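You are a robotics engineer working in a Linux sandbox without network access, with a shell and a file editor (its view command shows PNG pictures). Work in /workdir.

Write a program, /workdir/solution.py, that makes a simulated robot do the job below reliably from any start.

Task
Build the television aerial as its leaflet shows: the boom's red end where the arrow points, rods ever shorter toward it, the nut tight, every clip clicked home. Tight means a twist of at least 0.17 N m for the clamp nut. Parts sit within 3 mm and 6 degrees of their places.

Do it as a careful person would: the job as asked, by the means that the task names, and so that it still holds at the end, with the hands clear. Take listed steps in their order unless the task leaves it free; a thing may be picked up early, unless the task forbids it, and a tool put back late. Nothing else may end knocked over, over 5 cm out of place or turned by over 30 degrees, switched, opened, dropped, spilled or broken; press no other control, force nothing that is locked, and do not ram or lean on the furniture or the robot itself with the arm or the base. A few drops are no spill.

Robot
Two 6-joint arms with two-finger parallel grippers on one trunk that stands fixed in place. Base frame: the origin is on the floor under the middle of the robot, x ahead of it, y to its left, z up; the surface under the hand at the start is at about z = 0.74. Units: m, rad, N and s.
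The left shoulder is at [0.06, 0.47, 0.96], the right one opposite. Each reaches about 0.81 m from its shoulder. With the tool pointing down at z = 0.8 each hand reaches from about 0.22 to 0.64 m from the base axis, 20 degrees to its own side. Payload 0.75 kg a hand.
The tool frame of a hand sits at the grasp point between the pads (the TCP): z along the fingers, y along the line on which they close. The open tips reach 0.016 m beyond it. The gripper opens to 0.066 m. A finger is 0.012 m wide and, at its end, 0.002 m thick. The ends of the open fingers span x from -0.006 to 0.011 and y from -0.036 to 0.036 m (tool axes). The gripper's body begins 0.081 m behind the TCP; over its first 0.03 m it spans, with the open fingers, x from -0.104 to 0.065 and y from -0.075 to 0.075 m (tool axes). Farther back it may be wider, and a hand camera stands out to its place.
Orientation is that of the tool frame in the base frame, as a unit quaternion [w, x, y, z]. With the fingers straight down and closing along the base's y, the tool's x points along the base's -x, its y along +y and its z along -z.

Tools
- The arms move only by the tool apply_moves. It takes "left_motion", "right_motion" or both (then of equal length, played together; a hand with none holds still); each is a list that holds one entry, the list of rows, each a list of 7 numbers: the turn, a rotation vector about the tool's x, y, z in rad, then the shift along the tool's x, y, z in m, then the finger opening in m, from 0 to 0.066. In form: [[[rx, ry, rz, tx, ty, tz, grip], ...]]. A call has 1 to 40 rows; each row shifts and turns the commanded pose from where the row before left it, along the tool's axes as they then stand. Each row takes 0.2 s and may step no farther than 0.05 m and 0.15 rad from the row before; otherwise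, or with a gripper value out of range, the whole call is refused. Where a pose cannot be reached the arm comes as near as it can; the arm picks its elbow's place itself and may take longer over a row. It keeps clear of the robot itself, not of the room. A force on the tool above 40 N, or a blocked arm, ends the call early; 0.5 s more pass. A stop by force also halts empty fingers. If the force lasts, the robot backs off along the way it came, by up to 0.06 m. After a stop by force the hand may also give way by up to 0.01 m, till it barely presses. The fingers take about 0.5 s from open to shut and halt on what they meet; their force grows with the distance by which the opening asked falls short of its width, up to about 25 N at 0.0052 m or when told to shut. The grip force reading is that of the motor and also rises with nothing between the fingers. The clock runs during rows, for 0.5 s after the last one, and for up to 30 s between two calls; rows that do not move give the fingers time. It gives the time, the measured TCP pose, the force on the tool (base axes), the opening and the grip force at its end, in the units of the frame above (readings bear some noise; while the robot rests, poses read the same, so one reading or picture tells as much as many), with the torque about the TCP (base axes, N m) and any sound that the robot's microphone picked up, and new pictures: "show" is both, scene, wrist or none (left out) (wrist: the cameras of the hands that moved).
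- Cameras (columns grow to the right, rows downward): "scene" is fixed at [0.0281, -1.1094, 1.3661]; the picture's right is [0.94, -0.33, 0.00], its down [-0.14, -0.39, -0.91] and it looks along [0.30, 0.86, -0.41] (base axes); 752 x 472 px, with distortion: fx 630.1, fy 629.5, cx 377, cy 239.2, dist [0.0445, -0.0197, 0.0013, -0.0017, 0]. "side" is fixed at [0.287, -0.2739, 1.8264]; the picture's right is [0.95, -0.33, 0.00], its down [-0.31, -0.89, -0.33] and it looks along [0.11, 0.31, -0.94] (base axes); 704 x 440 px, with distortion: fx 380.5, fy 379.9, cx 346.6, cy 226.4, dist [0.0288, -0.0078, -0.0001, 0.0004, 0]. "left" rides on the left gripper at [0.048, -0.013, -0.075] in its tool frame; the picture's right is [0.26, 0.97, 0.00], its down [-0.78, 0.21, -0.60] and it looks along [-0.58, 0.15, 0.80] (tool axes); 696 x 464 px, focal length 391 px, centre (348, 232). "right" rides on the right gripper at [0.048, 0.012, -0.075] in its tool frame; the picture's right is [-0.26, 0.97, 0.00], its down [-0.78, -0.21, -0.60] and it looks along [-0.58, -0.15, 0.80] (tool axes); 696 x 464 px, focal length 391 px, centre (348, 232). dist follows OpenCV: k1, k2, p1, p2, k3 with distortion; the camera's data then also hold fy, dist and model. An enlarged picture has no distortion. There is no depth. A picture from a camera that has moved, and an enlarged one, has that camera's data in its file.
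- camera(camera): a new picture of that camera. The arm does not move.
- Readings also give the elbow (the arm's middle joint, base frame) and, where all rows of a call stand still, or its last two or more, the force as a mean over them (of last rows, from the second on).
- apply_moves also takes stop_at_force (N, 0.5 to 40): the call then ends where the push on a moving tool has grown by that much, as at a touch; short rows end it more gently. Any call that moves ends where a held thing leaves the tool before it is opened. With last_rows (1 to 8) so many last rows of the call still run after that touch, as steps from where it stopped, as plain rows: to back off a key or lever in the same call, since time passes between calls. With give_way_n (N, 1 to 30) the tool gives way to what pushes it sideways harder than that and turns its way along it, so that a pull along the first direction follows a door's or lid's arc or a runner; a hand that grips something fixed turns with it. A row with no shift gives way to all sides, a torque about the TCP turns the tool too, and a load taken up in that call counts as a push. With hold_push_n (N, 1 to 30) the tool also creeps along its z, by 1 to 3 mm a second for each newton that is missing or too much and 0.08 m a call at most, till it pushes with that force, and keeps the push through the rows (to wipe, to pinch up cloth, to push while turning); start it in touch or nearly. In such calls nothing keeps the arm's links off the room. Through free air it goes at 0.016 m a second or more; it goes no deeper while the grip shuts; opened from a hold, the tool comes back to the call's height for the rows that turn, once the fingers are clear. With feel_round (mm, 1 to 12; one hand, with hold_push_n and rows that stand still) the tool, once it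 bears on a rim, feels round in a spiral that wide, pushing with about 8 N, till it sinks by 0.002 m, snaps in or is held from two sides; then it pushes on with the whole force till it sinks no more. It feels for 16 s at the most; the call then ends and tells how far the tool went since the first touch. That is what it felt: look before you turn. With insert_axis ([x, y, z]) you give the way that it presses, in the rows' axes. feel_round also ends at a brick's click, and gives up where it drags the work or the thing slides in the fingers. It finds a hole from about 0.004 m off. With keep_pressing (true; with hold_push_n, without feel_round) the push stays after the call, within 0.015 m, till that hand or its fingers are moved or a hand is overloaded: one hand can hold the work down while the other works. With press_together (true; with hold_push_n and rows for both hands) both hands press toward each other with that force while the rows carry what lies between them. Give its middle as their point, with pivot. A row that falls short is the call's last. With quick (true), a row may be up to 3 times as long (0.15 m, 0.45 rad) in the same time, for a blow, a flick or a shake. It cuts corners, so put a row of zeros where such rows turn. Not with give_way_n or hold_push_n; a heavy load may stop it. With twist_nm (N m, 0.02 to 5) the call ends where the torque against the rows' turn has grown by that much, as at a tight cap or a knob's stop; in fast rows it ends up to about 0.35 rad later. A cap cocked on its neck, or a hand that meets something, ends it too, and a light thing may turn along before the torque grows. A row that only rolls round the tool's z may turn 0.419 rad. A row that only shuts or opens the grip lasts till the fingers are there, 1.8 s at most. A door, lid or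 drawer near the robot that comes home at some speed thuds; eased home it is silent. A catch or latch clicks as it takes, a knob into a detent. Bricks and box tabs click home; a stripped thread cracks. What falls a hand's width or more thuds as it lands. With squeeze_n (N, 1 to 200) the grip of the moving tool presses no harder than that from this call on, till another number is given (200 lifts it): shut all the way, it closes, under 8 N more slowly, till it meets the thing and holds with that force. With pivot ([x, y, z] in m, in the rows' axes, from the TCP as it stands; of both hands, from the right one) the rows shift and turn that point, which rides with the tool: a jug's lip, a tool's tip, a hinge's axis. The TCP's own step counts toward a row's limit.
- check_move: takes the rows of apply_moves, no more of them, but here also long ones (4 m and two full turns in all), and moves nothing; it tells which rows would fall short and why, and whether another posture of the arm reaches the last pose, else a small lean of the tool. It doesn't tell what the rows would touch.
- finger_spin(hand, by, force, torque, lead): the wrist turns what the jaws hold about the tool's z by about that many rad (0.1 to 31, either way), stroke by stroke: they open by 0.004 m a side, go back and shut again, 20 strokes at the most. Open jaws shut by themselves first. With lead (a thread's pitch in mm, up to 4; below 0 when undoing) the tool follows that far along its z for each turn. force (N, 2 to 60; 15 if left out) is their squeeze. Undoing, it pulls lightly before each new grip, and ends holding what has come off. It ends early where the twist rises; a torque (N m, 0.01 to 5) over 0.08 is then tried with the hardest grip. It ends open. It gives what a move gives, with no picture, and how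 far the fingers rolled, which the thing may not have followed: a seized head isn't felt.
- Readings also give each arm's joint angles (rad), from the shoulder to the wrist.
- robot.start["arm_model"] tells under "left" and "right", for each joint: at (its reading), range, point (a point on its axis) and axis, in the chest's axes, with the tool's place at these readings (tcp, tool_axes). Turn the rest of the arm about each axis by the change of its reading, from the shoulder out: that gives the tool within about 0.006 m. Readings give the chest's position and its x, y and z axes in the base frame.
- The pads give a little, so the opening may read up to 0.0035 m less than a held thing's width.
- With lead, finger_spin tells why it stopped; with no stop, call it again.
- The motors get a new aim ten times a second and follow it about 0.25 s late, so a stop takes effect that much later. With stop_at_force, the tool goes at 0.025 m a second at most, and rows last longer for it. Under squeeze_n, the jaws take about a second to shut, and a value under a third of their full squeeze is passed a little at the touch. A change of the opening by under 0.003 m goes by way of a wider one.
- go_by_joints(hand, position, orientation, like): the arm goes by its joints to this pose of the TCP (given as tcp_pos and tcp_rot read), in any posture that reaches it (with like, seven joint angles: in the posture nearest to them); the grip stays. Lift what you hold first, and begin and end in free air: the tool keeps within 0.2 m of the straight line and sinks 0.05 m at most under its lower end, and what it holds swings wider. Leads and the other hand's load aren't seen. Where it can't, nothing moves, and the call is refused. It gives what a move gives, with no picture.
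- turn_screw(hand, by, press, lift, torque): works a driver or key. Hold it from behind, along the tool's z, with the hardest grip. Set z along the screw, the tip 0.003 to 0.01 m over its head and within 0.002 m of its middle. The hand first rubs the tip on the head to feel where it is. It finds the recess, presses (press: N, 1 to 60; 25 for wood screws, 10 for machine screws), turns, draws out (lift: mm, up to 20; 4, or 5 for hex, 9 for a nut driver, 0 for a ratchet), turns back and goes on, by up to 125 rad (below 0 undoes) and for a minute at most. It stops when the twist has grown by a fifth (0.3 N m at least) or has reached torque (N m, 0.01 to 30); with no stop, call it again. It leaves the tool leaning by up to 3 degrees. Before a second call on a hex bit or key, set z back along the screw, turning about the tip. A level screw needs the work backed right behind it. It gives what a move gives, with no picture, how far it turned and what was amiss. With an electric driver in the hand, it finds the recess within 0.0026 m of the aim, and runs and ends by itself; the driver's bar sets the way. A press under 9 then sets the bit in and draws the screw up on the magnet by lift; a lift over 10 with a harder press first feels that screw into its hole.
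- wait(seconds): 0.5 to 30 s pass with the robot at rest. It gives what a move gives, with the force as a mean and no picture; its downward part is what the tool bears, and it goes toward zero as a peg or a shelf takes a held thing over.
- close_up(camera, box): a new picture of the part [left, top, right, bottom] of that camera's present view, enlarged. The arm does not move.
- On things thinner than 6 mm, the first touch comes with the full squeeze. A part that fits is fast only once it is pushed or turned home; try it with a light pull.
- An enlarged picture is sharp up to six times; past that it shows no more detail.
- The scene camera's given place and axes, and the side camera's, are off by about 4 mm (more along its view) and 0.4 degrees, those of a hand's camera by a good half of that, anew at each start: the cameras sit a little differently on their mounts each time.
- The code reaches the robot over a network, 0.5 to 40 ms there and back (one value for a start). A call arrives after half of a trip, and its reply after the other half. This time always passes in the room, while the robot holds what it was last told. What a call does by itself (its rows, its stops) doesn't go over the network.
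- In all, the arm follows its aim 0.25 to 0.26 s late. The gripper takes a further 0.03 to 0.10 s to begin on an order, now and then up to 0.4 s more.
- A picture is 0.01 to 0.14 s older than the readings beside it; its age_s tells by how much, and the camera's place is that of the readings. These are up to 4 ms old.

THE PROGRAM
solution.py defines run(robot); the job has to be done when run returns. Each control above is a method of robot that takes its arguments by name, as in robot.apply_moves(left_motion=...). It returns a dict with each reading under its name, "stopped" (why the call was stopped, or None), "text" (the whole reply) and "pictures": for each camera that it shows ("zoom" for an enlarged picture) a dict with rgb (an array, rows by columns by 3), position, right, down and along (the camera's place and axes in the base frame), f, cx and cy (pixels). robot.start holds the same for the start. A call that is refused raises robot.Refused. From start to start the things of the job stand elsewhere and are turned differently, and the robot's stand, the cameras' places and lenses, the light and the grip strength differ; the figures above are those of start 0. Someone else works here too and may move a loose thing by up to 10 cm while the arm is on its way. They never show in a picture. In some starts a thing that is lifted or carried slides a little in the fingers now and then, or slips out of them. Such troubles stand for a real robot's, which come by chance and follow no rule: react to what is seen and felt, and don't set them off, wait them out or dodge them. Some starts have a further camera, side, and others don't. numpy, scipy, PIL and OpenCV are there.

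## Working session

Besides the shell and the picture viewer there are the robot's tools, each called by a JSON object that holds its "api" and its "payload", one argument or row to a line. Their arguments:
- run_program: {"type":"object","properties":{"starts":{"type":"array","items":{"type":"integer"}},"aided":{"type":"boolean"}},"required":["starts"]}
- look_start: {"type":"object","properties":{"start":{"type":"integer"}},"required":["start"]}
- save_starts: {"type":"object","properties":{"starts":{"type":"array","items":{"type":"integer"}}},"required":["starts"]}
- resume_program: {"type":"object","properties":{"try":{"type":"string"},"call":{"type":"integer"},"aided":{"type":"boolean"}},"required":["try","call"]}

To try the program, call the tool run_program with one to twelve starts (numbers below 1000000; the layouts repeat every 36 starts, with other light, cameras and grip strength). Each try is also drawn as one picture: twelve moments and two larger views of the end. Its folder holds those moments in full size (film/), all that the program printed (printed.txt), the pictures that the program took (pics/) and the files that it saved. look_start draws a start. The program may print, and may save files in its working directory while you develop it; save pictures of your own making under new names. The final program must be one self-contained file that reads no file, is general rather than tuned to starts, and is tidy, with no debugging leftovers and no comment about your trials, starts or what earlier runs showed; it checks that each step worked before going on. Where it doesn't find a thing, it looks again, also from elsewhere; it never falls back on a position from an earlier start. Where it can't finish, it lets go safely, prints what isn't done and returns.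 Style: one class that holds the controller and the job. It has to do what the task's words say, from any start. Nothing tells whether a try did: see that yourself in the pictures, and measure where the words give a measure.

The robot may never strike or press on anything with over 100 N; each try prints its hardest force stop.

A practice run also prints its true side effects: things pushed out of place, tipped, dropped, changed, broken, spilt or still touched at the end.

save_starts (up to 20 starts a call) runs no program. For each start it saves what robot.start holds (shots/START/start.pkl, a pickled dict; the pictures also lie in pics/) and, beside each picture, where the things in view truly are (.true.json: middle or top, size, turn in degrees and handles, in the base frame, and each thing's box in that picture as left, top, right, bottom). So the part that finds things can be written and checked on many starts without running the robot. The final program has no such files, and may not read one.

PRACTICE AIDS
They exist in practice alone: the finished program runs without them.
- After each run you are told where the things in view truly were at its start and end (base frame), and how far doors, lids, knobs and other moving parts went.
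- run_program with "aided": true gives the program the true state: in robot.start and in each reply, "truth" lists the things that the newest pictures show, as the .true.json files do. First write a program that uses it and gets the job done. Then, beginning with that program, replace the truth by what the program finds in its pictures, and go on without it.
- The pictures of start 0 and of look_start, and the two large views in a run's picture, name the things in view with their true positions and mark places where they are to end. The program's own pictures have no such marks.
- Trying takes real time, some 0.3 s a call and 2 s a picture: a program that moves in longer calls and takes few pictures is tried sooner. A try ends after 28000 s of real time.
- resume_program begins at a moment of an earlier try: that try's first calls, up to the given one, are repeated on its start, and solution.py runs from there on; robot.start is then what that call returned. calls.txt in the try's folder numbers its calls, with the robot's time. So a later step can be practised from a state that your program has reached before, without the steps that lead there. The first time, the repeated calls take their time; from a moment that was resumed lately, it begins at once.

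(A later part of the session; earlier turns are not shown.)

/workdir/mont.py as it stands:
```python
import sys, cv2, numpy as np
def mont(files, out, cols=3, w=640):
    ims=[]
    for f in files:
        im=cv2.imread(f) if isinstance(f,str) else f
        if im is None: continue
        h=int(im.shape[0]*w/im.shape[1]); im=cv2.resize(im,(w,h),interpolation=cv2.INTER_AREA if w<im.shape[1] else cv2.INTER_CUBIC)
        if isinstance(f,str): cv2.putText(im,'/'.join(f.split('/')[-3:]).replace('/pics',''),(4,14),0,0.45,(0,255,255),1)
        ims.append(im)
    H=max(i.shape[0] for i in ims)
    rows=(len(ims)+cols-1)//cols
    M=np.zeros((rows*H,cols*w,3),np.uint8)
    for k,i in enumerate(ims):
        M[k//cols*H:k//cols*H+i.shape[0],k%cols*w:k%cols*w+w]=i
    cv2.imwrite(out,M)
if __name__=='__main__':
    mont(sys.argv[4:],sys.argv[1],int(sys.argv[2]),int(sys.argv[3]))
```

```bash
cd /workdir && cat src/60_plan.py src/70_handle.py exp/devbase.py build.py tfind.py
```

```text
    # ------------------------------------------------- what is where, and room

    def put(self, part, pose):
        """Notes where a part is, and with it all that is fitted to it."""
        part.pose = pose
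        for other in self.parts.values():
            if other.base == part.name and other.fitting is not None:
                self.put(other, pose @ other.fitting)

    def family(self, part):
        """A part and all that is fitted to it."""
        return [part] + [member for other in self.parts.values()
                         if other.base == part.name and other.fitting is not None for member in self.family(other)]

    def whole_shape(self, part):
        family = self.family(part)
        if len(family) == 1:
            return part.shape
        return shape_of(*[moved(piece, inverse(part.pose) @ member.pose) for member in family for piece in member.pieces])

    def bodies(self, *without):
        """The shape and pose of each thing that has been found, but for these."""
        names = [part.name for part in without]
        return [(part.shape, part.pose) for part in (*self.parts.values(), *self.fixtures.values())
                if part.pose is not None and part.name not in names]

    def seats(self, part):
        """The poses at which a part is home."""
        return [self.parts[part.base].pose @ part.seat @ frame(axes=turn(Z * angle)) for angle in part.turns]

    def hand_gap(self, tool, opening, bodies):
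        """The least distance of the hand from these bodies and from the bench."""
        hand = [*self.fingers(tool, opening), (PALM, tool)]
        gaps = [apply(pose, shape.skin)[:, 2].min() - self.table for shape, pose in hand]
        for shape, pose in hand:
            gaps += [gap_between((shape, pose), body) for body in bodies if np.linalg.norm(
                apply(pose, shape.centre) - apply(body[1], body[0].centre)) < shape.radius + body[0].radius]
        return min(gaps)

    def way_in(self, tool, opening, bodies):
        """The least distance of the hand from these bodies, as it comes in to a pose."""
        gap = np.inf
        for back, width in ((0, opening), (0.012, opening), (0.03, opening), (HOVER, OPEN)):
            gap = min(gap, self.hand_gap(tool @ frame(-Z * back), width, bodies))
            if gap < 0:
                break
        return gap

    @staticmethod
    def strain(arm, tools):
        """How awkward each tool pose is for the arm; infinite where it cannot get there."""
        positions, axes = tools[:, :3, 3] - arm.shoulder, tools[:, :3, :3]
        joints = wrap(solve_joints(positions, axes) - arm.calibration[:6])
        room = np.minimum(joints - JOINT_LOW, JOINT_HIGH - joints).min(1)
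        spare = REACH - np.linalg.norm(positions - axes[:, :, 2] * WRIST + 0.03 * Z, axis=1)
        lean = np.pi - tilt(axes)
        possible = (spare > 0.008) & (room > 0.04) & (lean < 1.1)
        cost = (lean / 0.45) ** 2 + 2 * np.exp(-np.abs(spare) / 0.02) + 3 * np.exp(-np.abs(room) / 0.07)
        return np.where(possible, cost, np.inf)

    def options(self, part, goals, seating):
        """Ways to take a part to one of the goal poses, the easiest first: cost, arm, grip and goal."""
        found = []
        for arm in self.arms.values():
            tools = part.pose @ part.grips.tool
            costs = self.strain(arm, tools) + part.grips.cost + np.where(part.grips.seats | (not seating), 0, np.inf)
            for hand, tool in part.spoiled:
                costs += 1.5 * (hand == arm.hand) * (np.abs(part.grips.tool - tool).max((1, 2)) < 0.3)
            usable = np.flatnonzero(np.isfinite(costs))
            for goal in goals if len(usable) else ():
                totals = costs[usable] + (1 + seating) * self.strain(arm, goal @ part.grips.tool[usable])
                found += [(total, arm, index, goal) for total, index in zip(totals, usable) if np.isfinite(total)]
        return sorted(found, key=lambda option: option[0])

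    def plan(self, part, goals, seating=False):
        """The best way to take a part to one of the goal poses with the hand clear at both ends, if any."""
        others, best, picks = self.bodies(*self.family(part)), None, {}
        for cost, arm, index, goal in self.options(part, goals, seating)[:400]:
            if best and cost > best.cost:
                break
            grip = pick(part.grips, index)
            if index not in picks:
                tool = part.pose @ grip.tool
                fouls = min(self.hand_gap(tool, grip.width + 0.004, [(part.shape, part.pose)]),
                            self.hand_gap(tool, grip.width - 0.002, others)) < 0
                picks[index] = (-1, 0) if fouls else max(
                    (min(self.way_in(tool, grip.width + spare, others), 0.006) + spare / 8, grip.width + spare)
                    for spare in (0.018, 0.008))
            gap, opening = picks[index]
            gap = min(gap - 0.001, self.way_in(goal @ grip.tool, grip.width + 0.006, others)) if gap > 0.001 else -1
            cost += 3 * np.exp(-gap / 0.002) if gap > 0 else np.inf
            if cost < (best.cost if best else np.inf):
                best = Record(cost=cost, arm=arm, grip=grip, opening=opening, goal=goal)
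        return best

    # -------------------------------------------------------------- handling

    def travel(self, arm, goal, opening=None, via=(), pace=0.042, **options):
        """Goes up over everything, across, and down to the goal."""
        for other in self.arms.values():
            if other is not arm and not other.parked:
                self.park(other)
        self.cross(arm, goal, opening, via, pace, **options)

    def cross(self, arm, goal, opening=None, via=(), pace=0.042, **options):
        carried = self.family(arm.held) if arm.held else []
        top = max([self.table + 0.09] + [apply(pose, shape.skin)[:, 2].max() for shape, pose in self.bodies(*carried)])
        under = max([0.02] + [arm.tool[2, 3] - apply(part.pose, part.shape.skin)[:, 2].min() for part in carried])
        goals = [shifted(pose, Z * max(top + under + 0.035 - pose[2, 3], 0)) for pose in (arm.tool, *via, goal)]
        if not self.move(arm, *goals, goal, opening=opening, pace=pace, **options):
            raise RuntimeError(f"the {arm.hand} arm was stopped on its way")

    def park(self, arm):
        self.cross(arm, frame([0.3, arm.side * 0.5, 1.02], DOWN))
        arm.parked = True

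    def latest_view(self, arm):
        picture = self.reply["pictures"].get(arm.hand)
        return self.view_of(arm, picture) if picture else self.photograph(arm)

    def track(self, part, views, spread=0.003):
        """Measures a part anew, with all that is fitted to it, as it lies in the last of the views."""
        reach = int(np.clip(2 * spread * views[-1].f / np.linalg.norm(views[-1].camera[:3, 3] - part.pose[:3, 3]), 6, 24))
        lean = lean_of(part.pose)
        level = np.linalg.norm(lean) < 0.06
        weight = weight_of([spread, spread, 0.002], [0.004, 0.004, 0.06] if level else [0.03, 0.03, 0.06])
        found = self.fit(self.whole_shape(part), nudged(part.pose, np.r_[0, 0, 0, lean * level]), views, weight,
                         self.bodies(*self.family(part)), (reach, (reach + 3) // 2, 4, 3))
        self.note('track', part, found, difference(found.seen[-1], part.pose))  #DEV
        if found.met[-1] < 0.2 * (found.shown[-1] + 8):
            raise RuntimeError(f"the {part.name} is not where it was")
        self.put(part, found.seen[-1])

    def measure_hold(self, arm, view):
        """Measures how the held part sits in the fingers."""
        part, pad = arm.held, view.tool @ frame(arm.grip.pad)
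        weight = weight_at(weight_of([0.0015, 0.0004, 0.0015], [0.01, 0.06, 0.01]), pad, part.pose)
        found = self.fit(part.shape, part.pose, [view], weight, around=self.bodies(part),
                         reaches=(12, 7, 4, 3), slack=VIEW_SLACK / 10)
        before = arm.hold  #DEV
        arm.hold = inverse(view.tool) @ found.pose
        self.note('hold', part, found, difference(arm.hold, before))  #DEV
        self.put(part, found.pose)

    def grasp(self, part, plan):
        """Looks at a part from close by and grips it."""
        arm, grip = plan.arm, plan.grip
        self.travel(arm, part.pose @ grip.tool @ frame(-Z * HOVER), OPEN, show="wrist")
        views = [self.latest_view(arm)]
        self.track(part, views, 0.005)
        self.move(arm, part.pose @ grip.tool @ frame(-Z * 0.025), opening=plan.opening, pace=0.02, show="wrist")
        views.append(self.latest_view(arm))
        self.track(part, views, 0.002)
        self.settle(arm, part.pose @ grip.tool)
        self.set_opening(arm, 0, 2)
        self.say('gripped', part.name, arm.width * 1e3, grip.width * 1e3, self.reply[arm.hand + '_finger_force'])  #DEV
        if not -0.004 < arm.width - grip.width < 0.003:
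            raise RuntimeError(f"the fingers did not close on the {part.name}")
        off = difference(inverse(arm.tool) @ part.pose @ grip.tool @ frame(grip.pad), frame(grip.pad))
        self.say('   off', off * 1e3)  #DEV
        arm.hold = nudged(frame(grip.pad), off * [1, 0, 1, 0, 1, 0]) @ inverse(grip.tool @ frame(grip.pad))
        arm.held, arm.grip = part, grip

    def take(self, part, plan):
        arm = plan.arm
        self.grasp(part, plan)
        self.move(arm, shifted(arm.tool, 0.04 * Z), pace=0.015, show="wrist")
        self.measure_hold(arm, self.latest_view(arm))

    def release(self, arm, spare=0.008):
        """Opens the fingers a little and draws them back."""
        self.relax(arm)
        arm.held = None
        self.set_opening(arm, arm.width + spare)
        self.move(arm, arm.tool @ frame(-Z * 0.03), pace=0.015)

    def set_down(self, arm, goal):
        """Carries the held part to a pose on the bench and lets go of it there."""
        self.travel(arm, shifted(goal @ inverse(arm.hold), 0.025 * Z), pace=0.03)
        self.move(arm, shifted(goal @ inverse(arm.hold), -0.001 * Z), pace=0.006, touching=True)
        self.leave(arm, 0.012)

    def leave(self, arm, spare):
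        """Lets go of the held part and looks where it has come to rest."""
        part = arm.held
        self.release(arm, spare)
        self.move(arm, arm.tool @ frame(-Z * 0.04), opening=OPEN, show="wrist")
        self.track(part, [self.latest_view(arm)], 0.005)

    def slide(self, part, plan):
        """Draws a heavy part over the bench, bearing some of its weight."""
        arm = plan.arm
        self.grasp(part, plan)
        goal = plan.goal @ inverse(arm.hold)
        self.move(arm, shifted(arm.tool, 0.008 * Z), shifted(goal, 0.008 * Z), pace=0.008)
        self.say('slid', difference(goal, arm.tool) * 1e3)  #DEV
        self.move(arm, nudged(goal, difference(goal, arm.tool) * [1, 1, 0, 0, 0, 1]), pace=0.004)
        self.say('slid', difference(goal, arm.tool) * 1e3)  #DEV
        self.leave(arm, 0.012)

    def sight(self, arm, fitting, views):
        """Looks how far the held part is from its seat, in the seat's axes."""
        part, view = arm.held, self.photograph(arm)
        self.track(self.parts["foot" if part.base == "foot" else "boom"], [*views[-1:], view], 0.002 if views else 0.004)
        self.measure_hold(arm, view)
        views.append(view)
        miss = difference(inverse(self.parts[part.base].pose @ fitting) @ part.pose, np.eye(4))
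        self.say('sight', part.name, miss * 1e3)  #DEV
        return miss

    def over_seat(self, arm, fitting, height):
        """The tool pose that has the held part at a height over its seat."""
        return self.parts[arm.held.base].pose @ fitting @ frame(Z * height) @ inverse(arm.hold)

    def steer(self, arm, fitting, height, views):
        """Brings the held part to hang at a height over its seat, by sight."""
        for _ in range(4):
            self.move(arm, self.over_seat(arm, fitting, height), pace=0.008)
            miss = self.sight(arm, fitting, views)
            if np.hypot(*miss[:2]) < 0.0016 and miss[2] - height < 0.003 and np.linalg.norm(miss[3:]) < 0.03:
                return

    def bear(self, arm, goal, force, rows=3):
        """Aims at a pose, and beyond it by what each joint gives under a downward push on the held part."""
        joints = self.joints_for(arm, goal)
        moves = jacobian(joints)
        push = -Z * force
        give = (push @ moves[:3] + np.cross(goal[:3, :3] @ arm.hold[:3, 3], push) @ moves[3:]) / STIFFNESS
        path = [arm.joints + (joints + give - arm.joints) * (row + 1) / rows for row in range(rows)]
        self.follow({arm.hand: path}, touching=True)

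    def offer(self, part, plan):
        """Takes a part and holds it over its seat."""
        arm, views = plan.arm, []
        fitting = inverse(self.parts[part.base].pose) @ plan.goal
        self.take(part, plan)
        self.travel(arm, shifted(plan.goal, Z * (part.entry + 0.025)) @ inverse(arm.hold))
        self.sight(arm, fitting, views)
        return fitting, views

    def enter(self, arm, fitting, views, depth):
        """Lowers the held part into the mouth of its seat, lifting it again where it lands on the rim."""
        part = arm.held
        for _ in range(6):
            self.steer(arm, fitting, part.entry + 0.004, views)
            self.move(arm, self.over_seat(arm, fitting, depth), pace=0.0025, touching=True)
            miss = self.sight(arm, fitting, views)
            if miss[2] < depth + 0.002 and np.hypot(*miss[:2]) < 0.002:
                return
        raise RuntimeError(f"the {part.name} does not go in")
import pickle, time, os, traceback
np.set_printoptions(precision=1, suppress=True, linewidth=220)
class Dev(AerialBuilder):
    def __init__(self, robot, state=None):
        self.logf = open('log.txt', 'w'); self.nview = 0; self.t0 = time.time(); self.truth = {}; self.nfit = 0
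        for d in ('views', 'fits', 'states'): os.makedirs(d, exist_ok=True)
        if state is None: return super().__init__(robot)
        self.robot = robot; self.heard = ''; self.parts = make_parts(); self.fixtures = make_fixtures()
        S = pickle.load(open(state, 'rb'))
        for n, d in S.pop('parts').items(): vars(self.parts[n]).update(d)
        vars(self).update(S)
        for a in self.arms.values(): a.held = self.parts[a.held] if a.held else None
        self.read(robot.start)
    def save(self, tag=''):
        S = {k: v for k, v in vars(self).items() if k not in ('robot', 'logf', 'nview', 't0', 'truth', 'nfit', 'parts', 'arms', 'reply', 'lastfit', 'sounds', 'views')}
        S['arms'] = {h: Record(**{**vars(a), 'held': a.held.name if a.held else None}) for h, a in self.arms.items()}
        S['parts'] = {n: {k: v for k, v in vars(p).items() if k not in ('pieces', 'shape', 'landmark', 'paint', 'grips', 'seat', 'entry', 'turns', 'sides', 'clicks')} for n, p in self.parts.items()}
        pickle.dump(S, open('states/%d.pkl' % self.robot._n, 'wb')); pickle.dump(S, open('state.pkl', 'wb')); self.say('SAVED', tag)
    def say(self, *a):
        print('[%s c%d]' % (self.reply.get('time_s'), self.robot._n), *[('%.3g' % x if isinstance(x, float) else x) for x in a], file=self.logf, flush=True)
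    def fit(self, shape, pose, views, weight, around=(), reaches=(9, 5, 3), slack=VIEW_SLACK):
        self.lastfit = (pose, [getattr(v, 'n', -1) for v in views], weight, reaches, slack)
        return super().fit(shape, pose, views, weight, around, reaches, slack)
    def note(self, what, part, found, step):
        pickle.dump((what, part.name, {n: (p.pose, p.fitting) for n, p in self.parts.items()}, self.lastfit, found), open('fits/%d.pkl' % self.nfit, 'wb'))
        self.say(' f%d' % self.nfit, what, part.name, 'v', self.lastfit[1], 'met', found.met.round(), 'of', found.shown.round(), 'step', step * 1e3); self.nfit += 1
    def read(self, reply):
        super().read(reply)
        with open('readings.txt', 'a') as f:
            for h, a in self.arms.items():
                if not a.parked: print('c%d' % self.robot._n, reply['time_s'], h[0], a.tool[:3, 3] * 1e3, 'F', np.array(reply[h + '_ft_force']), 'T', np.array(reply[h + '_wrist_torque']) * 100, 'q', np.degrees(a.joints), 'w %.1f %.0f' % (a.width * 1e3, reply[h + '_finger_force']), file=f)
        for t in reply.get('truth', []): self.truth[t['name']] = t
        extra = [l for l in reply['text'].split('\n') if not l.startswith(('left_', 'right_', 'time_s', 'chest')) and 'joints allow' not in l]
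        if extra or reply['stopped']: self.say('   ROBOT', [l for l in extra if not l.startswith('stops so far')] or reply['stopped'])
    def view_of(self, arm, picture):
        v = super().view_of(arm, picture); v.n = self.nview; self.nview += 1
        cv2.imwrite('views/%03d.png' % v.n, v.rgb[..., ::-1], [cv2.IMWRITE_PNG_COMPRESSION, 1])
        pickle.dump(dict(hand=arm.hand, joints=v.joints, width=v.width, f=v.f, centre=v.centre, call=self.robot._n), open('views/%03d.pkl' % v.n, 'wb'))
        return v
def at(x, y, z, d): return frame([x, y, z], turn(Z * np.radians(d)))

def gauge(B, k, a, fitting, tag):
    v = B.photograph(a); B.track(B.parts['foot' if k.base == 'foot' else 'boom'], [v]); B.measure_hold(a, v)
    B.say(tag, k.name, difference(inverse(B.parts[k.base].pose @ fitting) @ k.pose, np.eye(4)) * 1e3, B.reply[a.hand + '_ft_force'])
def let_go(B, k, a, fitting):
    B.release(a); k.fitting = fitting; B.put(B.parts[k.base], B.parts[k.base].pose)
    B.move(a, a.tool @ frame(-Z * .04), opening=OPEN, show='wrist'); v = B.latest_view(a); B.track(B.parts['foot'], [v])
    f = B.fit(k.shape, k.pose, [v], weight_of(.002, .03), B.bodies(k)); B.note('check', k, f, difference(f.pose, k.pose)); B.save(k.name)
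def orbit(B, a, target, dist=.17, ways=((0, .45), (0, -.5), (1.4, .4), (1.4, -.4), (-1.4, .4), (-1.4, -.4)), zoom=0):
    V = []; base = np.arctan2(*(target - a.shoulder)[1::-1])
    for yaw, lean in ways:
        g = B.viewpoint(a, target, dist, base + yaw, lean - .6)
        if not np.isfinite(B.strain(a, g[None])[0]) or B.hand_gap(g, OPEN, B.bodies()) < .01: continue
        B.travel(a, g, OPEN, show='wrist'); V.append(B.latest_view(a))
    return V
def remeasure(B, V, names, anchor='foot'):
    P = B.parts; f = B.fit(P[anchor].shape, P[anchor].pose, V, weight_of(.003, .02), B.bodies(P[anchor])); B.note('anchor', P[anchor], f, np.zeros(1)); B.put(P[anchor], f.pose)
    for v, seen in zip(V, f.seen): v.camera = f.pose @ inverse(seen) @ v.camera
    for n in names:
        k = P[n]; g = B.fit(k.shape, k.pose, V, weight_of(.003, .05), B.bodies(k), (14, 9, 5, 3, 3), VIEW_SLACK / 5); B.note('re', k, g, difference(inverse(k.pose) @ g.pose, np.eye(4)))
"""build.py [exp/foo.py]: concatenates src/ into lib.py; solution.py = lib + final run() or a dev experiment"""
import glob,sys
lib=''.join(open(f).read() for f in sorted(glob.glob('/workdir/src/*.py')))
open('/workdir/lib.py','w').write(lib)
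if len(sys.argv)>1:
    if sys.argv[1]!='lib':
        open('/workdir/solution.py','w').write(lib+'\n\n'+open('/workdir/exp/devbase.py').read()+'\n\n'+open(sys.argv[1]).read())
else:
    lib=''.join(l for l in lib.splitlines(True) if '#DEV' not in l)
    open('/workdir/solution.py','w').write(lib+'\n\ndef run(robot):\n    AerialBuilder(robot).build()\n')
from off import *
from truths import truth
NAMES={'foot':'aerial foot','boom':'aerial boom','knob':'gain knob','nut':'clamp nut','dipole':'folded dipole','balun':'balun board','cover':'dipole cover','bracket':'reflector bracket'}
ORDER=['foot','boom','dipole','bracket','balun','nut','cover','knob','low reflector','high reflector']+[c+' director' for c in 'red orange yellow green blue purple brown grey'.split()]+['washer']
def mid(p): return apply(p.pose,p.shape.centre)
def survey_of(s):
    r=f'runs/033_start{s}'; r=r if os.path.isdir(r) else f'runs/018_start{s}'
    B=builder(r); V=[load(B,n) for n in range(len(glob.glob(r+'/views/*.png')))]; B.note=lambda *a:None; return B,V
def test(s,only=None,verbose=False):
    B,V=survey_of(s); T=truth(s); out=[]; off=np.zeros(3); t0=time.time()
    sc=B.scene_of(V); allowed=np.ones(BENCH.shape[:2],bool)
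    for n in ORDER:
        p=B.parts[n]; t=time.time(); seeds=[apply(B.fixtures['pink mat'].pose,[-.125,0,0])] if n=='washer' else []
        B.find(p,sc,allowed*(n!='washer')*(1 if n in ('foot','boom') else (BENCH[...,1]-st)*(1 if 'director' in n else -1)>-.13),seeds) or B.find(p,sc,allowed,seeds,4); sp,gs,rs=B.found; tr=T.get(NAMES.get(n,n))
        rs=sorted(rs,key=lambda f:-f.merit); b=rs[0] if rs else None
        if n=='foot':
            B.table=p.pose[2,3]; off=mid(p)-tr['centre']; L=[]
            for f in B.fixtures.values(): B.find_fixture(f,sc); L.append('%.2f %s %.0f'%(B.found.score,((B.found.pose[:3,3]-[0,0,B.table])*1e3).round(),np.degrees(heading(B.found.pose))))
            out.append('  '+' | '.join(L)); st=(B.fixtures['pink mat'].pose[1,3]+B.fixtures['cream mat'].pose[1,3])/2; allowed=(abs(BENCH[...,1]-st)<.49)&(BENCH[...,0]<.78)
        err=np.linalg.norm(mid(p)-off-tr['centre'])*1e3 if tr and p.pose is not None else -1
        rank=np.argmin(np.linalg.norm(sp[:,:2]-apply(p.pose,p.landmark.point)[:2],axis=1)) if p.pose is not None and len(sp) else -1
        dt=np.degrees(tilt(p.pose))-tr['tilt'] if tr and p.pose is not None else 0
        other=max([f.merit for f in rs if np.linalg.norm(f.pose[:3,3]-b.pose[:3,3])>.03],default=0)/b.merit if b else 0
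        bad=p.pose is None or err>12 or abs(dt)>5 or b.score<p.landmark.score*1.2 or (other>.8 and n!='low reflector') or rank>=p.landmark.tries*.6 or (not tr and tilt(p.pose)>.1)
        if bad or verbose: out.append(f"  {n}: err {err:.1f} tilt {tr['tilt'] if tr else ('?%.0f'%np.degrees(tilt(p.pose)) if p.pose is not None else '')}{dt:+.0f} score {b.score if b else 0:.2f} other {other:.2f} rank {rank} t {time.time()-t:.1f}")
    print(s,'off',off*1e3,'t %.0f'%(time.time()-t0)); print('\n'.join(out),flush=True)
    pic=np.uint8(np.clip(sc.plans[0].picture,0,255))[...,::-1].copy(); pic=cv2.resize(pic,None,fx=2,fy=2)
    for sh,po in B.bodies():
        for c in (apply(po,sh.skin)[::3,:2]-BENCH[0,0,:2])/CELL*2: cv2.circle(pic,(int(c[1]+1),int(c[0]+1)),0,(255,0,255))
    cv2.imwrite(f'tmp/plan{s}.png',pic[::-1,::-1]); pickle.dump((B.table,{n:p.pose for n,p in {**B.parts,**B.fixtures}.items()}),open(f'tmp/found{s}.pkl','wb'))
    return B,V
if __name__=='__main__':
    for s in sys.argv[1:]:
        if s!='v': test(int(s),verbose='v' in sys.argv)
```

```bash
cd /workdir && ls exp && cat exp/e7.py && cat $(ls -t exp/e*.py | head -3) && cat off.py ed.py
```

```text
devbase.py
e1.py
e2.py
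e3.py
e4.py
e5.py
e6.py
e7.py
e8.py
e9.py
sv.py
def run(robot):
    B=Dev(robot); V=B.survey(); B.calibrate(V); B.save()
def run(robot):
    B=Dev(robot,'/workdir/runs/031_start0/states/35.pkl'); P=B.parts; a=B.arms['right']; fit=B.fitting; vs=[]
    try:
        k=P['bracket']; p=B.plan(k,[at(.42,-.38,k.pose[2,3],d) for d in (88,45,0)]); B.take(k,p); B.set_down(p.arm,p.goal)
        for n in ('bracket','low reflector','high reflector'):
            k=P[n]
            p=B.plan(k,B.seats(k),True)
            if p is None: B.say('no plan',n,k.pose); break
            B.say('plan',n,p.cost,p.arm.hand,(p.goal@p.grip.tool)[:3,2]); a=p.arm
            fit,vs=B.offer(k,p); B.fitting=fit
            B.steer(a,fit,k.entry+.006,vs); B.save(n+' above'); B.heard=''
            for i in range(4):
                g=B.over_seat(a,fit,0); B.move(a,shifted(g,.0035*Z),pace=.002,touching=True); m=B.sight(a,fit,vs)
                if m[2]<k.entry-.0015: break
                B.steer(a,fit,k.entry+.006,vs)
            for h,F in ((0,0),(0,2),(0,4),(0,6),(0,8),(0,11)):
                if B.heard: break
                B.bear(a,shifted(g,h*Z),F); B.say('bear',h,F); B.sight(a,fit,vs)
            if not B.heard: return B.save()
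            let_go(B,k,a,fit)
    except Exception: B.say(traceback.format_exc()); B.save()
def run(robot):
    B=Dev(robot,'/workdir/runs/029_start0/states/25.pkl'); P=B.parts; a=B.arms['right']; fit=B.fitting; vs=[]
    try:
        for n in ('dipole','balun','cover'):
            k=P[n]
            if n!='dipole':
                p=B.plan(k,B.seats(k),True); B.say('plan',n,p.cost,p.arm.hand,(p.goal@p.grip.tool)[:3,2]); a=p.arm
                fit,vs=B.offer(k,p); B.fitting=fit
            else: B.sight(a,fit,vs)
            B.steer(a,fit,k.entry+.006,vs); B.save(n+' above'); B.heard=''
            for i in range(4):
                g=B.over_seat(a,fit,0); B.move(a,shifted(g,.0035*Z),pace=.002,touching=True); m=B.sight(a,fit,vs)
                if m[2]<k.entry-.0015: break
                B.steer(a,fit,k.entry+.006,vs)
            for h,F in ((0,0),(0,2),(0,4),(0,6),(0,8),(0,11)):
                B.bear(a,shifted(g,h*Z),F); B.say('bear',h,F); B.sight(a,fit,vs)
                if B.heard: break
            else: return B.save()
            let_go(B,k,a,fit)
    except Exception: B.say(traceback.format_exc()); B.save()
def run(robot):
    B=Dev(robot,'/workdir/runs/014_start0/states/22.pkl'); P=B.parts
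    try:
        p=B.plan(P['foot'],[at(.435,-.07,B.table,90)]); B.say('plan',p.cost,p.arm.hand); B.slide(P['foot'],p); B.save('foot')
        k=P['knob']; p=B.plan(k,B.seats(k),True); B.say('plan',p.cost,p.arm.hand,p.goal@p.grip.tool[:,2]); B.take(k,p); a=p.arm
        B.fitting=inverse(P['foot'].pose)@p.goal
        B.travel(a,shifted(p.goal,Z*(k.entry+.025))@inverse(a.hold)); vs=[]
        B.steer(a,B.fitting,k.entry+.02,.002,vs); B.steer(a,B.fitting,k.entry+.003,.0005,vs); B.save('knob above')
        for F in (3,6,10,15):
            B.set_opening(a,0,5,hold_push_n=F,insert_axis=list(-a.tool[2,:3])); v=B.photograph(a); B.track(P['foot'],[v]); B.measure_hold(a,v)
            B.say('pushed',F,difference(inverse(P['foot'].pose@B.fitting)@k.pose,np.eye(4))*1e3,B.reply[a.hand+'_ft_force'])
        B.leave(a,.008); B.save('knob')
    except Exception: B.say(traceback.format_exc()); B.save()
"""offline helper: load dev views, states and fits.  python3 off.py RUN f1 f2 ... draws fits (vN = plain view) to tmp/m.png"""
import pickle, numpy as np, cv2, sys, glob, time, os
import lib; from lib import *
from mont import mont
np.set_printoptions(precision=2, suppress=True, linewidth=200)
class Off(AerialBuilder):
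    def say(self,*a): print(*[('%.3g' % x if isinstance(x, float) else x) for x in a])
    def note(self,what,part,found,step): print(what,part.name,found.met.round(),found.shown.round(),step*1e3)
def rundir(run): return run if os.path.isdir(str(run)) else sorted(glob.glob(f'/workdir/runs/{run}*'))[0]
def builder(run,state=None):
    run=rundir(run); B=Off.__new__(Off); B.parts=make_parts(); B.fixtures=make_fixtures(); B.run=run
    S=pickle.load(open(f'{run}/states/{state}.pkl' if state else f'{run}/state.pkl','rb'))
    for n,d in S.pop('parts').items(): vars(B.parts[n]).update(d)
    vars(B).update(S)
    for a in B.arms.values(): a.held=B.parts[a.held] if a.held else None
    return B
def load(B,n):
    d=pickle.load(open(f'{B.run}/views/{n:03d}.pkl','rb')); arm=B.arms[d['hand']]
    arm.joints,arm.width=d['joints'],d['width']
    rgb=cv2.imread(f'{B.run}/views/{n:03d}.png')[...,::-1].copy()
    v=B.view_of(arm,dict(rgb=rgb,f=d['f'],cx=d['centre'][0]+.5,cy=d['centre'][1]+.5)); v.n=n
    return v
def draw(B,v,bodies,occ=(),g=.8,scale=1,im=None,col=(0,255,0)):
    if im is None:
        im=(255*(v.rgb[...,::-1]/255.)**g).astype(np.uint8).copy()
        if scale!=1: im=cv2.resize(im,None,fx=scale,fy=scale,interpolation=cv2.INTER_CUBIC)
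    for sh,po in bodies:
        o=B.outline(sh,po,v,5/scale); o=pick(o,~B.hidden(v,o.world,list(bodies)+list(occ)+v.blockers))
        for p,r in zip((o.pixels+.5)*scale-.5,o.rim): cv2.circle(im,tuple(int(x) for x in np.round(p*16)),10,col if r else (255,255,0),-1,cv2.LINE_AA,4)
    return im
def getfit(B,k):
    what,name,poses,last,found=pickle.load(open(f'{B.run}/fits/{k}.pkl','rb'))
    for n,(p,f) in poses.items(): B.parts[n].pose,B.parts[n].fitting=p,f
    part=B.parts[name]; return what,part,last,found
def showfit(B,k,scale=1,crop=False):
    what,part,last,found=getfit(B,k); v=load(B,last[1][-1])
    if part.pose is None: part.pose=found.pose
    im=draw(B,v,[(B.whole_shape(part),found.seen[-1])],B.bodies(*B.family(part)),scale=scale)
    if crop:
        c=(B.project(v,apply(v.tool,[0.003,0,.015]) if what=='hold' or len(B.family(part))>1 else apply(found.seen[-1],part.shape.centre))*scale).astype(int)
        im=cv2.getRectSubPix(im,(696,464),(float(c[0]),float(c[1])))
    cv2.putText(im,f'f{k} {what} {part.name} v{v.n} {found.met[-1]:.0f}/{found.shown[-1]:.0f}',(4,16),0,.55,(0,255,255),2); return im
if __name__=='__main__':
    B=builder(sys.argv[1]); ims=[]
    for a in sys.argv[2:]:
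        ims.append(f'{B.run}/views/{int(a[1:]):03d}.png' if a[0]=='v' else showfit(B,int(a[1:]),3,True) if a[0]=='z' else showfit(B,int(a.lstrip('f'))))
    mont(ims,'tmp/m.png',2 if len(ims)<5 else 3,696 if len(ims)<5 else 600)
def sub(f,a,b,n=1):
    f='/workdir/src/'+f if '/' not in f else f
    import glob; f=glob.glob(f+'*')[0] if not f.endswith('.py') else f
    s=open(f).read(); assert s.count(a)>=1,(f,a); open(f,'w').write(s.replace(a,b) if n==0 else s.replace(a,b,n))
def between(f,a,b,new):
    import glob; f=glob.glob('/workdir/src/'+f+'*')[0]; s=open(f).read(); i=s.index(a); j=s.index(b,i) if b else len(s)
    open(f,'w').write(s[:i]+new+s[j:])
```

View /workdir/start0/pics/000_scene.png

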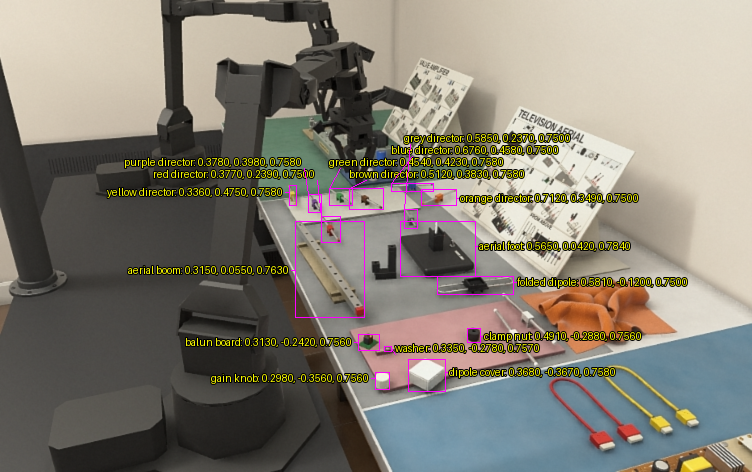

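```bash
cd /workdir && export OMP_NUM_THREADS=1 && ls tmp/plan*.png | wc -l && python3 - <<'E'
import cv2,numpy as np
ims=[]
for s in (1,3,4,5,6,7,8,9,10,11,12,14):
    im=cv2.imread(f'tmp/plan{s}.png')[20:,150:-150]
    im=cv2.resize(im,None,fx=.55,fy=.55,interpolation=cv2.INTER_AREA); cv2.putText(im,str(s),(5,25),0,.9,(0,255,255),2); ims.append(im)
cv2.imwrite('tmp/m.png',np.vstack([np.hstack(ims[i:i+3]) for i in range(0,12,3)]))
E
cat truths.py; grep -n "finger_spin\|twist" exp/*.py | head; cat exp/e6.py
```

```text
19
import pickle, json, glob, numpy as np
def truth(s):
    T={}
    for f in glob.glob(f'shots/{s}/pics/*.true.json'):
        for t in json.load(open(f))['things']: T[t['name']]=t
    return T
if __name__=='__main__':
  for s in range(20):
    st=pickle.load(open(f'shots/{s}/start.pkl','rb'))
    T=truth(s)
    print(s, list(st['pictures']), st['chest position'], np.round(st['arm_model']['left']['point'][1],3),np.round(st['arm_model']['right']['point'][1],3), 'foot',T['aerial foot']['centre'],T['aerial foot']['yaw'],T['aerial foot']['foot_top_z'],'boom',T['aerial boom']['centre'],T['aerial boom']['yaw'],T['aerial boom']['tilt'], len(T))
  names=set()
  for s in range(20): names|=set(truth(s))
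  for n in sorted(names):
    L=[truth(s).get(n) for s in range(20)]; L=[l for l in L if l]
    C=np.array([l['centre'] for l in L])
    d=np.minimum(np.hypot(C[:,0]-.06,C[:,1]-.47),np.hypot(C[:,0]-.06,C[:,1]+.47))
    print(n,len(L),C.min(0),C.max(0),'reach',d.min().round(2),d.max().round(2),set(tuple(l['size']) for l in L),set(l['tilt'] for l in L))
def run(robot):
    B=Dev(robot,'/workdir/runs/014_start0/states/22.pkl'); P=B.parts
    try:
        p=B.plan(P['foot'],[at(.435,-.07,B.table,90)]); B.say('plan',p.cost,p.arm.hand); B.slide(P['foot'],p); B.save('foot')
        k=P['knob']; p=B.plan(k,B.seats(k),True); B.say('plan',p.cost,p.arm.hand,p.goal@p.grip.tool[:,2]); B.take(k,p); a=p.arm
        B.fitting=inverse(P['foot'].pose)@p.goal
        B.travel(a,shifted(p.goal,Z*(k.entry+.025))@inverse(a.hold)); vs=[]
        B.steer(a,B.fitting,k.entry+.02,.002,vs); B.steer(a,B.fitting,k.entry+.003,.0005,vs); B.save('knob above')
        for F in (3,6,10,15):
            B.set_opening(a,0,5,hold_push_n=F,insert_axis=list(-a.tool[2,:3])); v=B.photograph(a); B.track(P['foot'],[v]); B.measure_hold(a,v)
            B.say('pushed',F,difference(inverse(P['foot'].pose@B.fitting)@k.pose,np.eye(4))*1e3,B.reply[a.hand+'_ft_force'])
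        B.leave(a,.008); B.save('knob')
    except Exception: B.say(traceback.format_exc()); B.save()
```

View /workdir/tmp/m.png

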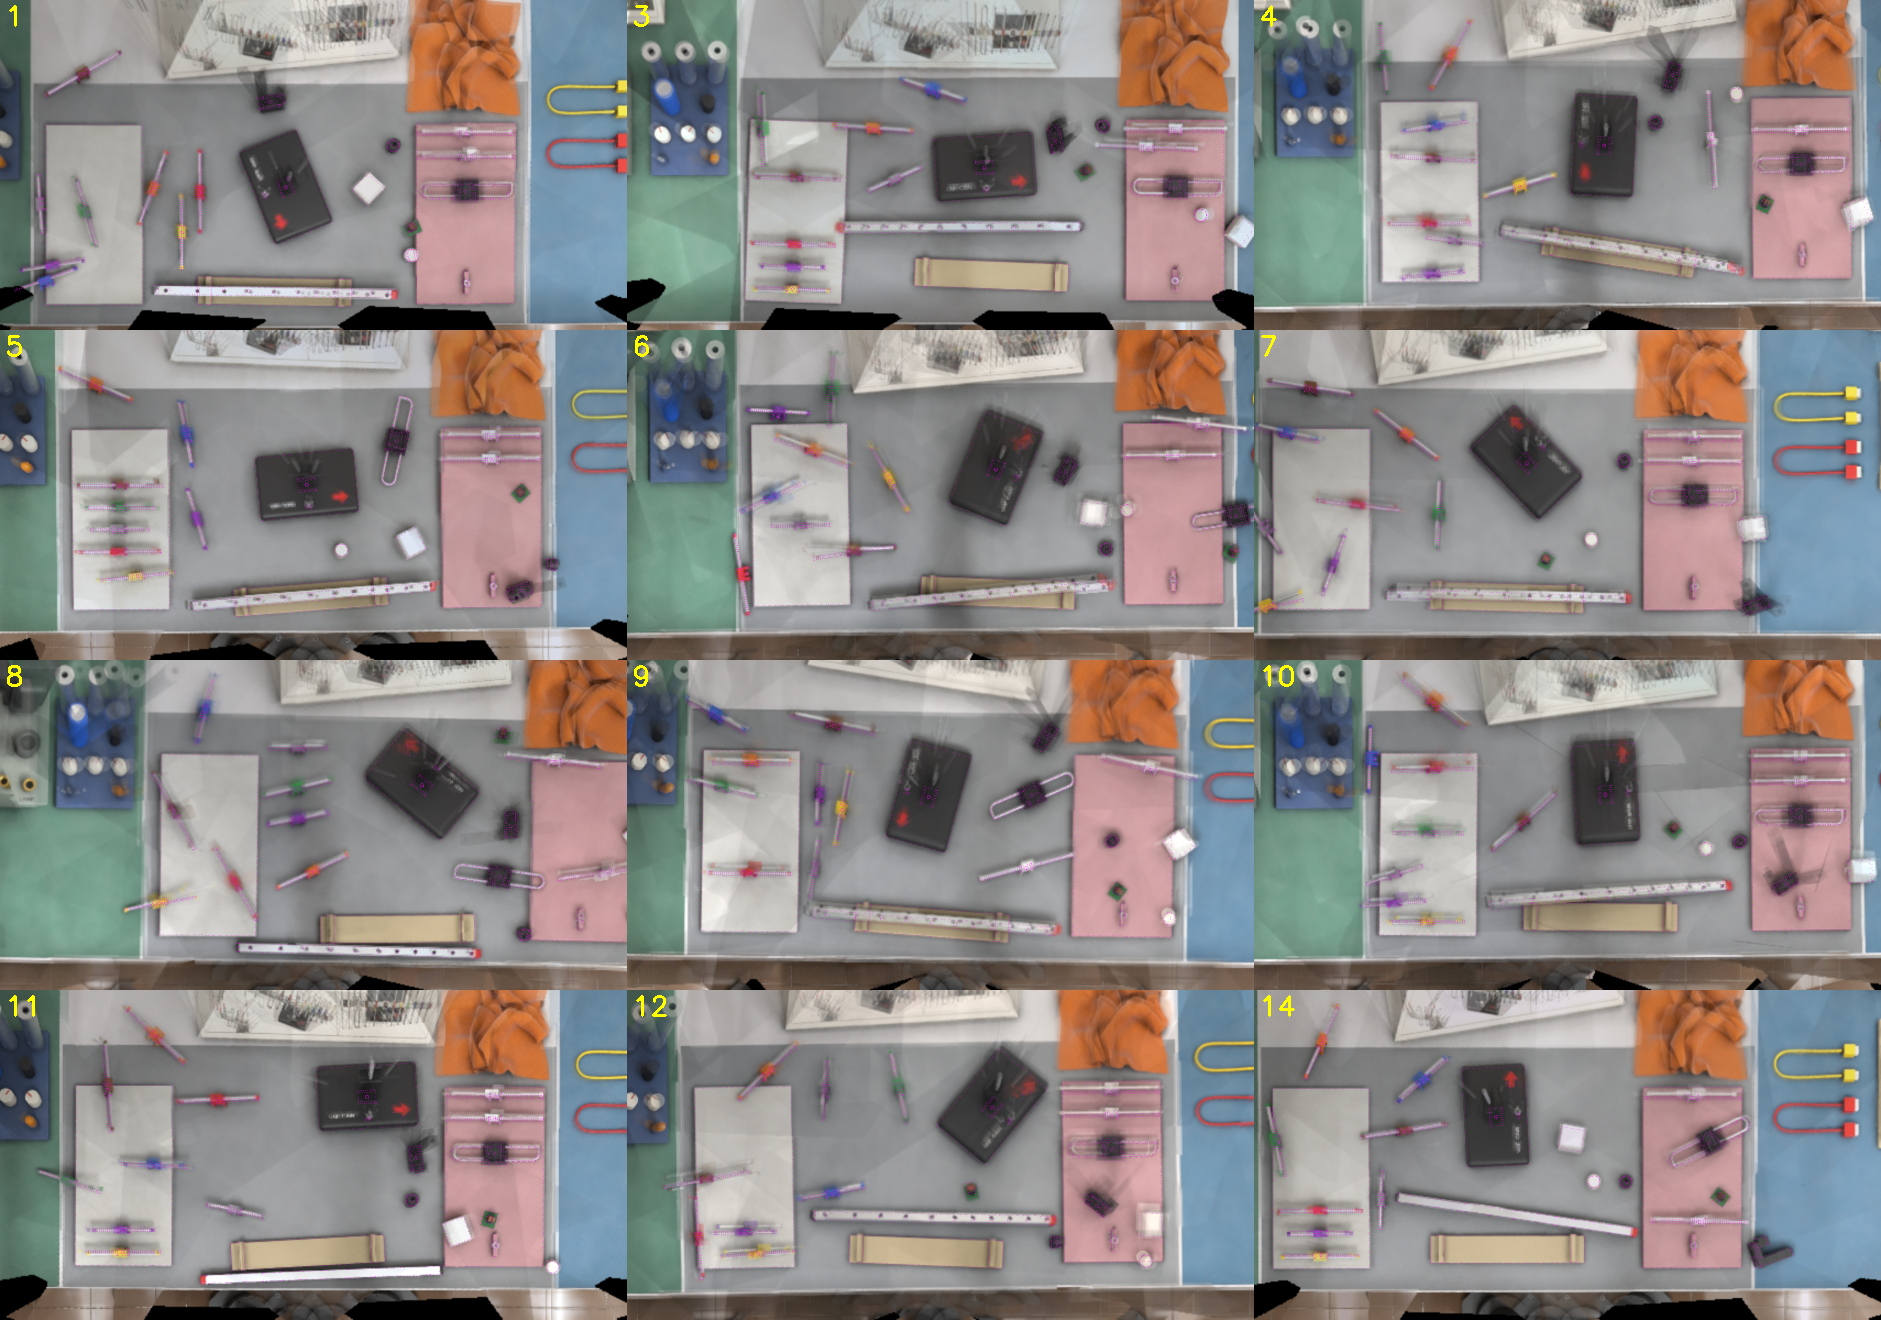

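```bash
cd /workdir && ls runs/026_start0 && cut -c1-170 runs/026_start0/log.txt | tail -32; grep -h " f[0-9]* \(track\|hold\|check\)" runs/02[6-9]_start0/log.txt runs/03[0-2]_start0/log.txt runs/01[5-7]_start0/log.txt runs/02[0-5]_start0/log.txt| python3 -c "
import sys,re,collections,numpy as np
D=collections.defaultdict(list)
for l in sys.stdin:
    m=re.search(r'f\d+ (\w+) (.*?) v .*met \[(.*?)\] of \[(.*?)\]',l)
    D[m[1],m[2]].append(float(m[3].split()[-1])/(8+float(m[4].split()[-1])))
for k,v in D.items(): print(k,len(v),np.round(np.percentile(v,[0,10,50]),2))
"
```

```text
calls.txt
film
film.png
fits
log.txt
moves.pkl
pics
printed.txt
readings.txt
solution.py
state.pkl
states
views
[310.5 c19]  f11 track foot v [11] met [512.] of [797.] step [ 0.   0.   0.1 -0.  -0.1  0.4]
[310.5 c19] rolled -841 [-14.  -6.  29.] 19.4 foot 1.54e+03
[311.3 c20]  f12 track foot v [12] met [525.] of [803.] step [ 0.   0.  -0.1  0.1 -0.2  1.1]
[311.3 c20] rolled -810 [-25.  -1.  33.] 19.4 foot 1.54e+03
[312.1 c21]  f13 track foot v [13] met [532.] of [828.] step [-0.  -0.1  0.1 -0.2  0.3  0.2]
[312.1 c21] rolled -785 [-12.  -5.  35.] 19.4 foot 1.54e+03
[312.9 c22]  f14 track foot v [14] met [534.] of [839.] step [ 0.   0.1 -0.1 -0.5 -1.   0.2]
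[312.9 c22] rolled -754 [ 11. -34.  34.] 19.4 foot 1.54e+03
[315.2 c24] SAVED tight
[315.2 c24] plan 3.42 right [ 0.3 -0.  -1. ]
[318.4 c25]  f15 track dipole v [15] met [319.] of [434.] step [ 1.  -0.7  0.2 -1.   1.9 11.6]
[319.8 c26]  f16 track dipole v [15, 16] met [318. 419.] of [434. 569.] step [-0.3  0.  -0.2 -0.1  1.5 -0.1]
[321.2 c27]    settle [-1.3 -0.7 -1.8] [-6.1 -0.6 -1.2]
[321.9 c28]    settle [-1.8  0.2 -0.6] [-4.2  4.2 -1.1]
[322.8 c29]    settle [ 1.3 -0.4 -0.8] [-0.2 -6.1 -2.6]
[323.8 c30]    settle [-0.4 -0.3 -2. ] [ 2.2  2.1 -5.1]
[325.6 c32] gripped dipole 37.8 32 25
[325.6 c32] Traceback (most recent call last):
  File "solution.py", line 1411, in run
    fit,vs=B.offer(k,p); B.fitting=fit; B.steer(a,fit,.014,.0004,vs); B.save('dipole above')
           ~~~~~~~^^^^^
  File "solution.py", line 1313, in offer
    self.take(part, plan)
    ~~~~~~~~~^^^^^^^^^^^^
  File "solution.py", line 1243, in take
    self.grasp(part, plan)
    ~~~~~~~~~~^^^^^^^^^^^^
  File "solution.py", line 1235, in grasp
    raise RuntimeError(f"the fingers did not close on the {part.name}")
RuntimeError: the fingers did not close on the dipole

[325.6 c32] SAVED 
('track', 'foot') 58 [0.1  0.56 0.63]
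('track', 'dipole') 7 [0.63 0.64 0.71]
('hold', 'dipole') 18 [0.54 0.55 0.55]
('track', 'boom') 37 [0.61 0.65 0.7 ]
('check', 'dipole') 2 [0.11 0.16 0.36]
('track', 'balun') 4 [0.13 0.19 0.37]
('hold', 'balun') 10 [0.42 0.43 0.44]
('check', 'balun') 1 [0.22 0.22 0.22]
('track', 'cover') 2 [0.8  0.8  0.81]
('hold', 'cover') 11 [0.71 0.71 0.72]
('check', 'cover') 1 [0.45 0.45 0.45]
('track', 'bracket') 3 [0.11 0.2  0.56]
('hold', 'bracket') 1 [0.52 0.52 0.52]
('track', 'knob') 2 [0.68 0.68 0.7 ]
('hold', 'knob') 5 [0.47 0.57 0.76]
('check', 'knob') 1 [0.8 0.8 0.8]
('hold', 'boom') 4 [0.66 0.67 0.7 ]
('check', 'boom') 1 [0.77 0.77 0.77]
('track', 'washer') 4 [0.61 0.63 0.68]
('hold', 'washer') 10 [0.56 0.62 0.71]
('check', 'washer') 2 [0.21 0.24 0.36]
('track', 'nut') 4 [0.6  0.6  0.61]
('hold', 'nut') 13 [0.58 0.63 0.7 ]
```

```bash
cd /workdir && cut -c1-150 runs/026_start0/log.txt | grep -v " f[0-9]" | head -22; sed -n '/^def run/,$p' runs/026_start0/solution.py; grep -h "check\|track balun\|track foot.*met \[[0-9 .]\{1,4\}\]" runs/02*_start0/log.txt runs/03[0-2]_start0/log.txt | cut -c1-150 | awk '!/track foot/'; grep -h "pushed\|ROBOT" runs/01[5-7]_start0/log.txt | cut -c1-200
```

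```text
[294.6 c1]    ROBOT ['stopped in row 8 (right hand): the torque grew by the amount asked; the commanded pose is now the measured one']
[297.0 c3] rolled -977 [-1. -9. -2.] 29.9 foot 1.55e+03
[297.0 c3]    settle [1.3 2.5 2.2] [-94.7 101.4  -0. ]
[298.2 c4]    settle [-0.1  0.7 -6.8] [ -2.4  12.7 -43.9]
[298.9 c5]    settle [-0.7 -0.5 -2.1] [ 2.3  5.3 -6.3]
[299.8 c6]    settle [-1.   0.3  0.6] [-0.2  3.1 -0.7]
[302.5 c9] rolled -984 [  5. -36.   6.] 19.4 foot 1.54e+03
[303.3 c10] rolled -983 [ 14. -41.  16.] 19.4 foot 1.55e+03
[304.1 c11] rolled -972 [ 24. -41.  20.] 19.4 foot 1.54e+03
[304.9 c12] rolled -962 [ 23. -31.  22.] 19.4 foot 1.55e+03
[305.7 c13] rolled -951 [ 24. -39.  19.] 19.4 foot 1.54e+03
[306.5 c14] rolled -942 [ 19. -38.  24.] 19.4 foot 1.54e+03
[307.3 c15] rolled -934 [ 18. -30.  25.] 19.4 foot 1.54e+03
[308.1 c16] rolled -923 [ 17. -27.  21.] 19.4 foot 1.54e+03
[308.9 c17] rolled -897 [ 11. -23.  28.] 19.4 foot 1.54e+03
[309.7 c18] rolled -869 [-11.  -2.  32.] 19.4 foot 1.54e+03
[310.5 c19] rolled -841 [-14.  -6.  29.] 19.4 foot 1.54e+03
[311.3 c20] rolled -810 [-25.  -1.  33.] 19.4 foot 1.54e+03
[312.1 c21] rolled -785 [-12.  -5.  35.] 19.4 foot 1.54e+03
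[312.9 c22] rolled -754 [ 11. -34.  34.] 19.4 foot 1.54e+03
[315.2 c24] SAVED tight
[315.2 c24] plan 3.42 right [ 0.3 -0.  -1. ]
def run(robot):
    B=Dev(robot,'/workdir/runs/025_start0/states/34.pkl'); P=B.parts; a=B.arms['right']; k=P['nut']; fit=B.fitting
    try:
        def roll(d,n=1,**o):
            B.read(robot.apply_moves(right_motion=[[[0,0,d,0,0,0,float(a.opening)]]*n],show='wrist',**o)); B.track(P['foot'],[B.latest_view(a)])
            B.say('rolled',a.joints[5]*1e3,np.array(B.reply['right_wrist_torque'])*100,a.width*1e3,'foot',heading(P['foot'].pose)*1e3)
        k.pose=P['foot'].pose@k.seat; k.fitting=k.seat
        B.set_opening(a,.03); roll(0); g=frame(apply(k.pose,[0,0,.024]),turn(Z*heading(a.tool@frame(axes=DOWN)))@DOWN); B.settle(a,g); B.set_opening(a,0,2)
        for i in range(14): roll(.01 if i<8 else .03)
        B.set_opening(a,.035); B.move(a,a.tool@frame(-Z*.06),opening=OPEN); B.save('tight')
        k=P['dipole']; k.pose=at(.578+.005,-.124,B.table,114)
        p=B.plan(k,B.seats(k),True); B.say('plan',p.cost,p.arm.hand,(p.goal@p.grip.tool)[:3,2]); a=p.arm
        fit,vs=B.offer(k,p); B.fitting=fit; B.steer(a,fit,.014,.0004,vs); B.save('dipole above')
        for h,F in ((.008,0),(.004,0),(.002,0),(0,0),(0,2),(0,4),(0,6),(0,8),(0,11)):
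            B.bear(a,B.over_seat(a,fit,h),F); B.sight(a,fit,vs)
            if B.heard: break
        B.bear(a,a.tool,0); let_go(B,k,a,fit)
    except Exception: B.say(traceback.format_exc()); B.save()
[107.4 c4]  f1 check knob v [0] met [70.] of [79.] step [-0.2  0.1  1.   9.5  4.6  3.9]
[137.9 c21]  f12 check boom v [7] met [318.] of [403.] step [  0.2  -0.8   1.5  -6.8 -42.9  -2. ]
[164.3 c19]  f10 check washer v [6] met [10.] of [39.] step [ 1.9 -3.   0.6  4.2 -1.1 -0.7]
[173.3 c23]  f13 check washer v [6] met [26.] of [43.] step [ 0.5  0.1 -0.  -0.5 -0.3 -0.2]
[367.9 c45]  f30 check dipole v [18] met [64.] of [595.] step [-0.5  0.6  1.6 31.3 -2.8 -2.3]
[370.4 c46]  f31 track balun v [19] met [82.] of [240.] step [  0.5  -0.6   2.1  -0.7  -1.3 -14.1]
[371.8 c47]  f32 track balun v [19, 20] met [81. 44.] of [234. 320.] step [ 0.1 -0.5  0.9  0.8  0.7  3. ]
[364.6 c14]  f11 check dipole v [5] met [367.] of [598.] step [ 0.  -2.   1.2 -9.5 -4.9  0.6]
[367.3 c15]  f12 track balun v [6] met [99.] of [237.] step [ 0.7 -0.8  2.2  0.1 -1.2 -5. ]
[368.7 c16]  f13 track balun v [6, 7] met [ 95. 139.] of [230. 322.] step [-0.5 -0.3  1.1 -2.4 -1.2 -4.1]
[401.8 c6]  f1 check balun v [0] met [50.] of [224.] step [ 0.4 -2.  -0.8 -2.1 -6.6  5.3]
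[432.7 c35]  f26 check cover v [14] met [70.] of [148.] step [ -0.6  -2.3   0.1  31.5 -16.7  15.6]
[72.0 c9]    ROBOT ["left hand out of reach, approached as far as the arm can: row 1 (row 1: the arm can't take that pose from this posture; short by 0.0 m and 0.052 rad)"]
```

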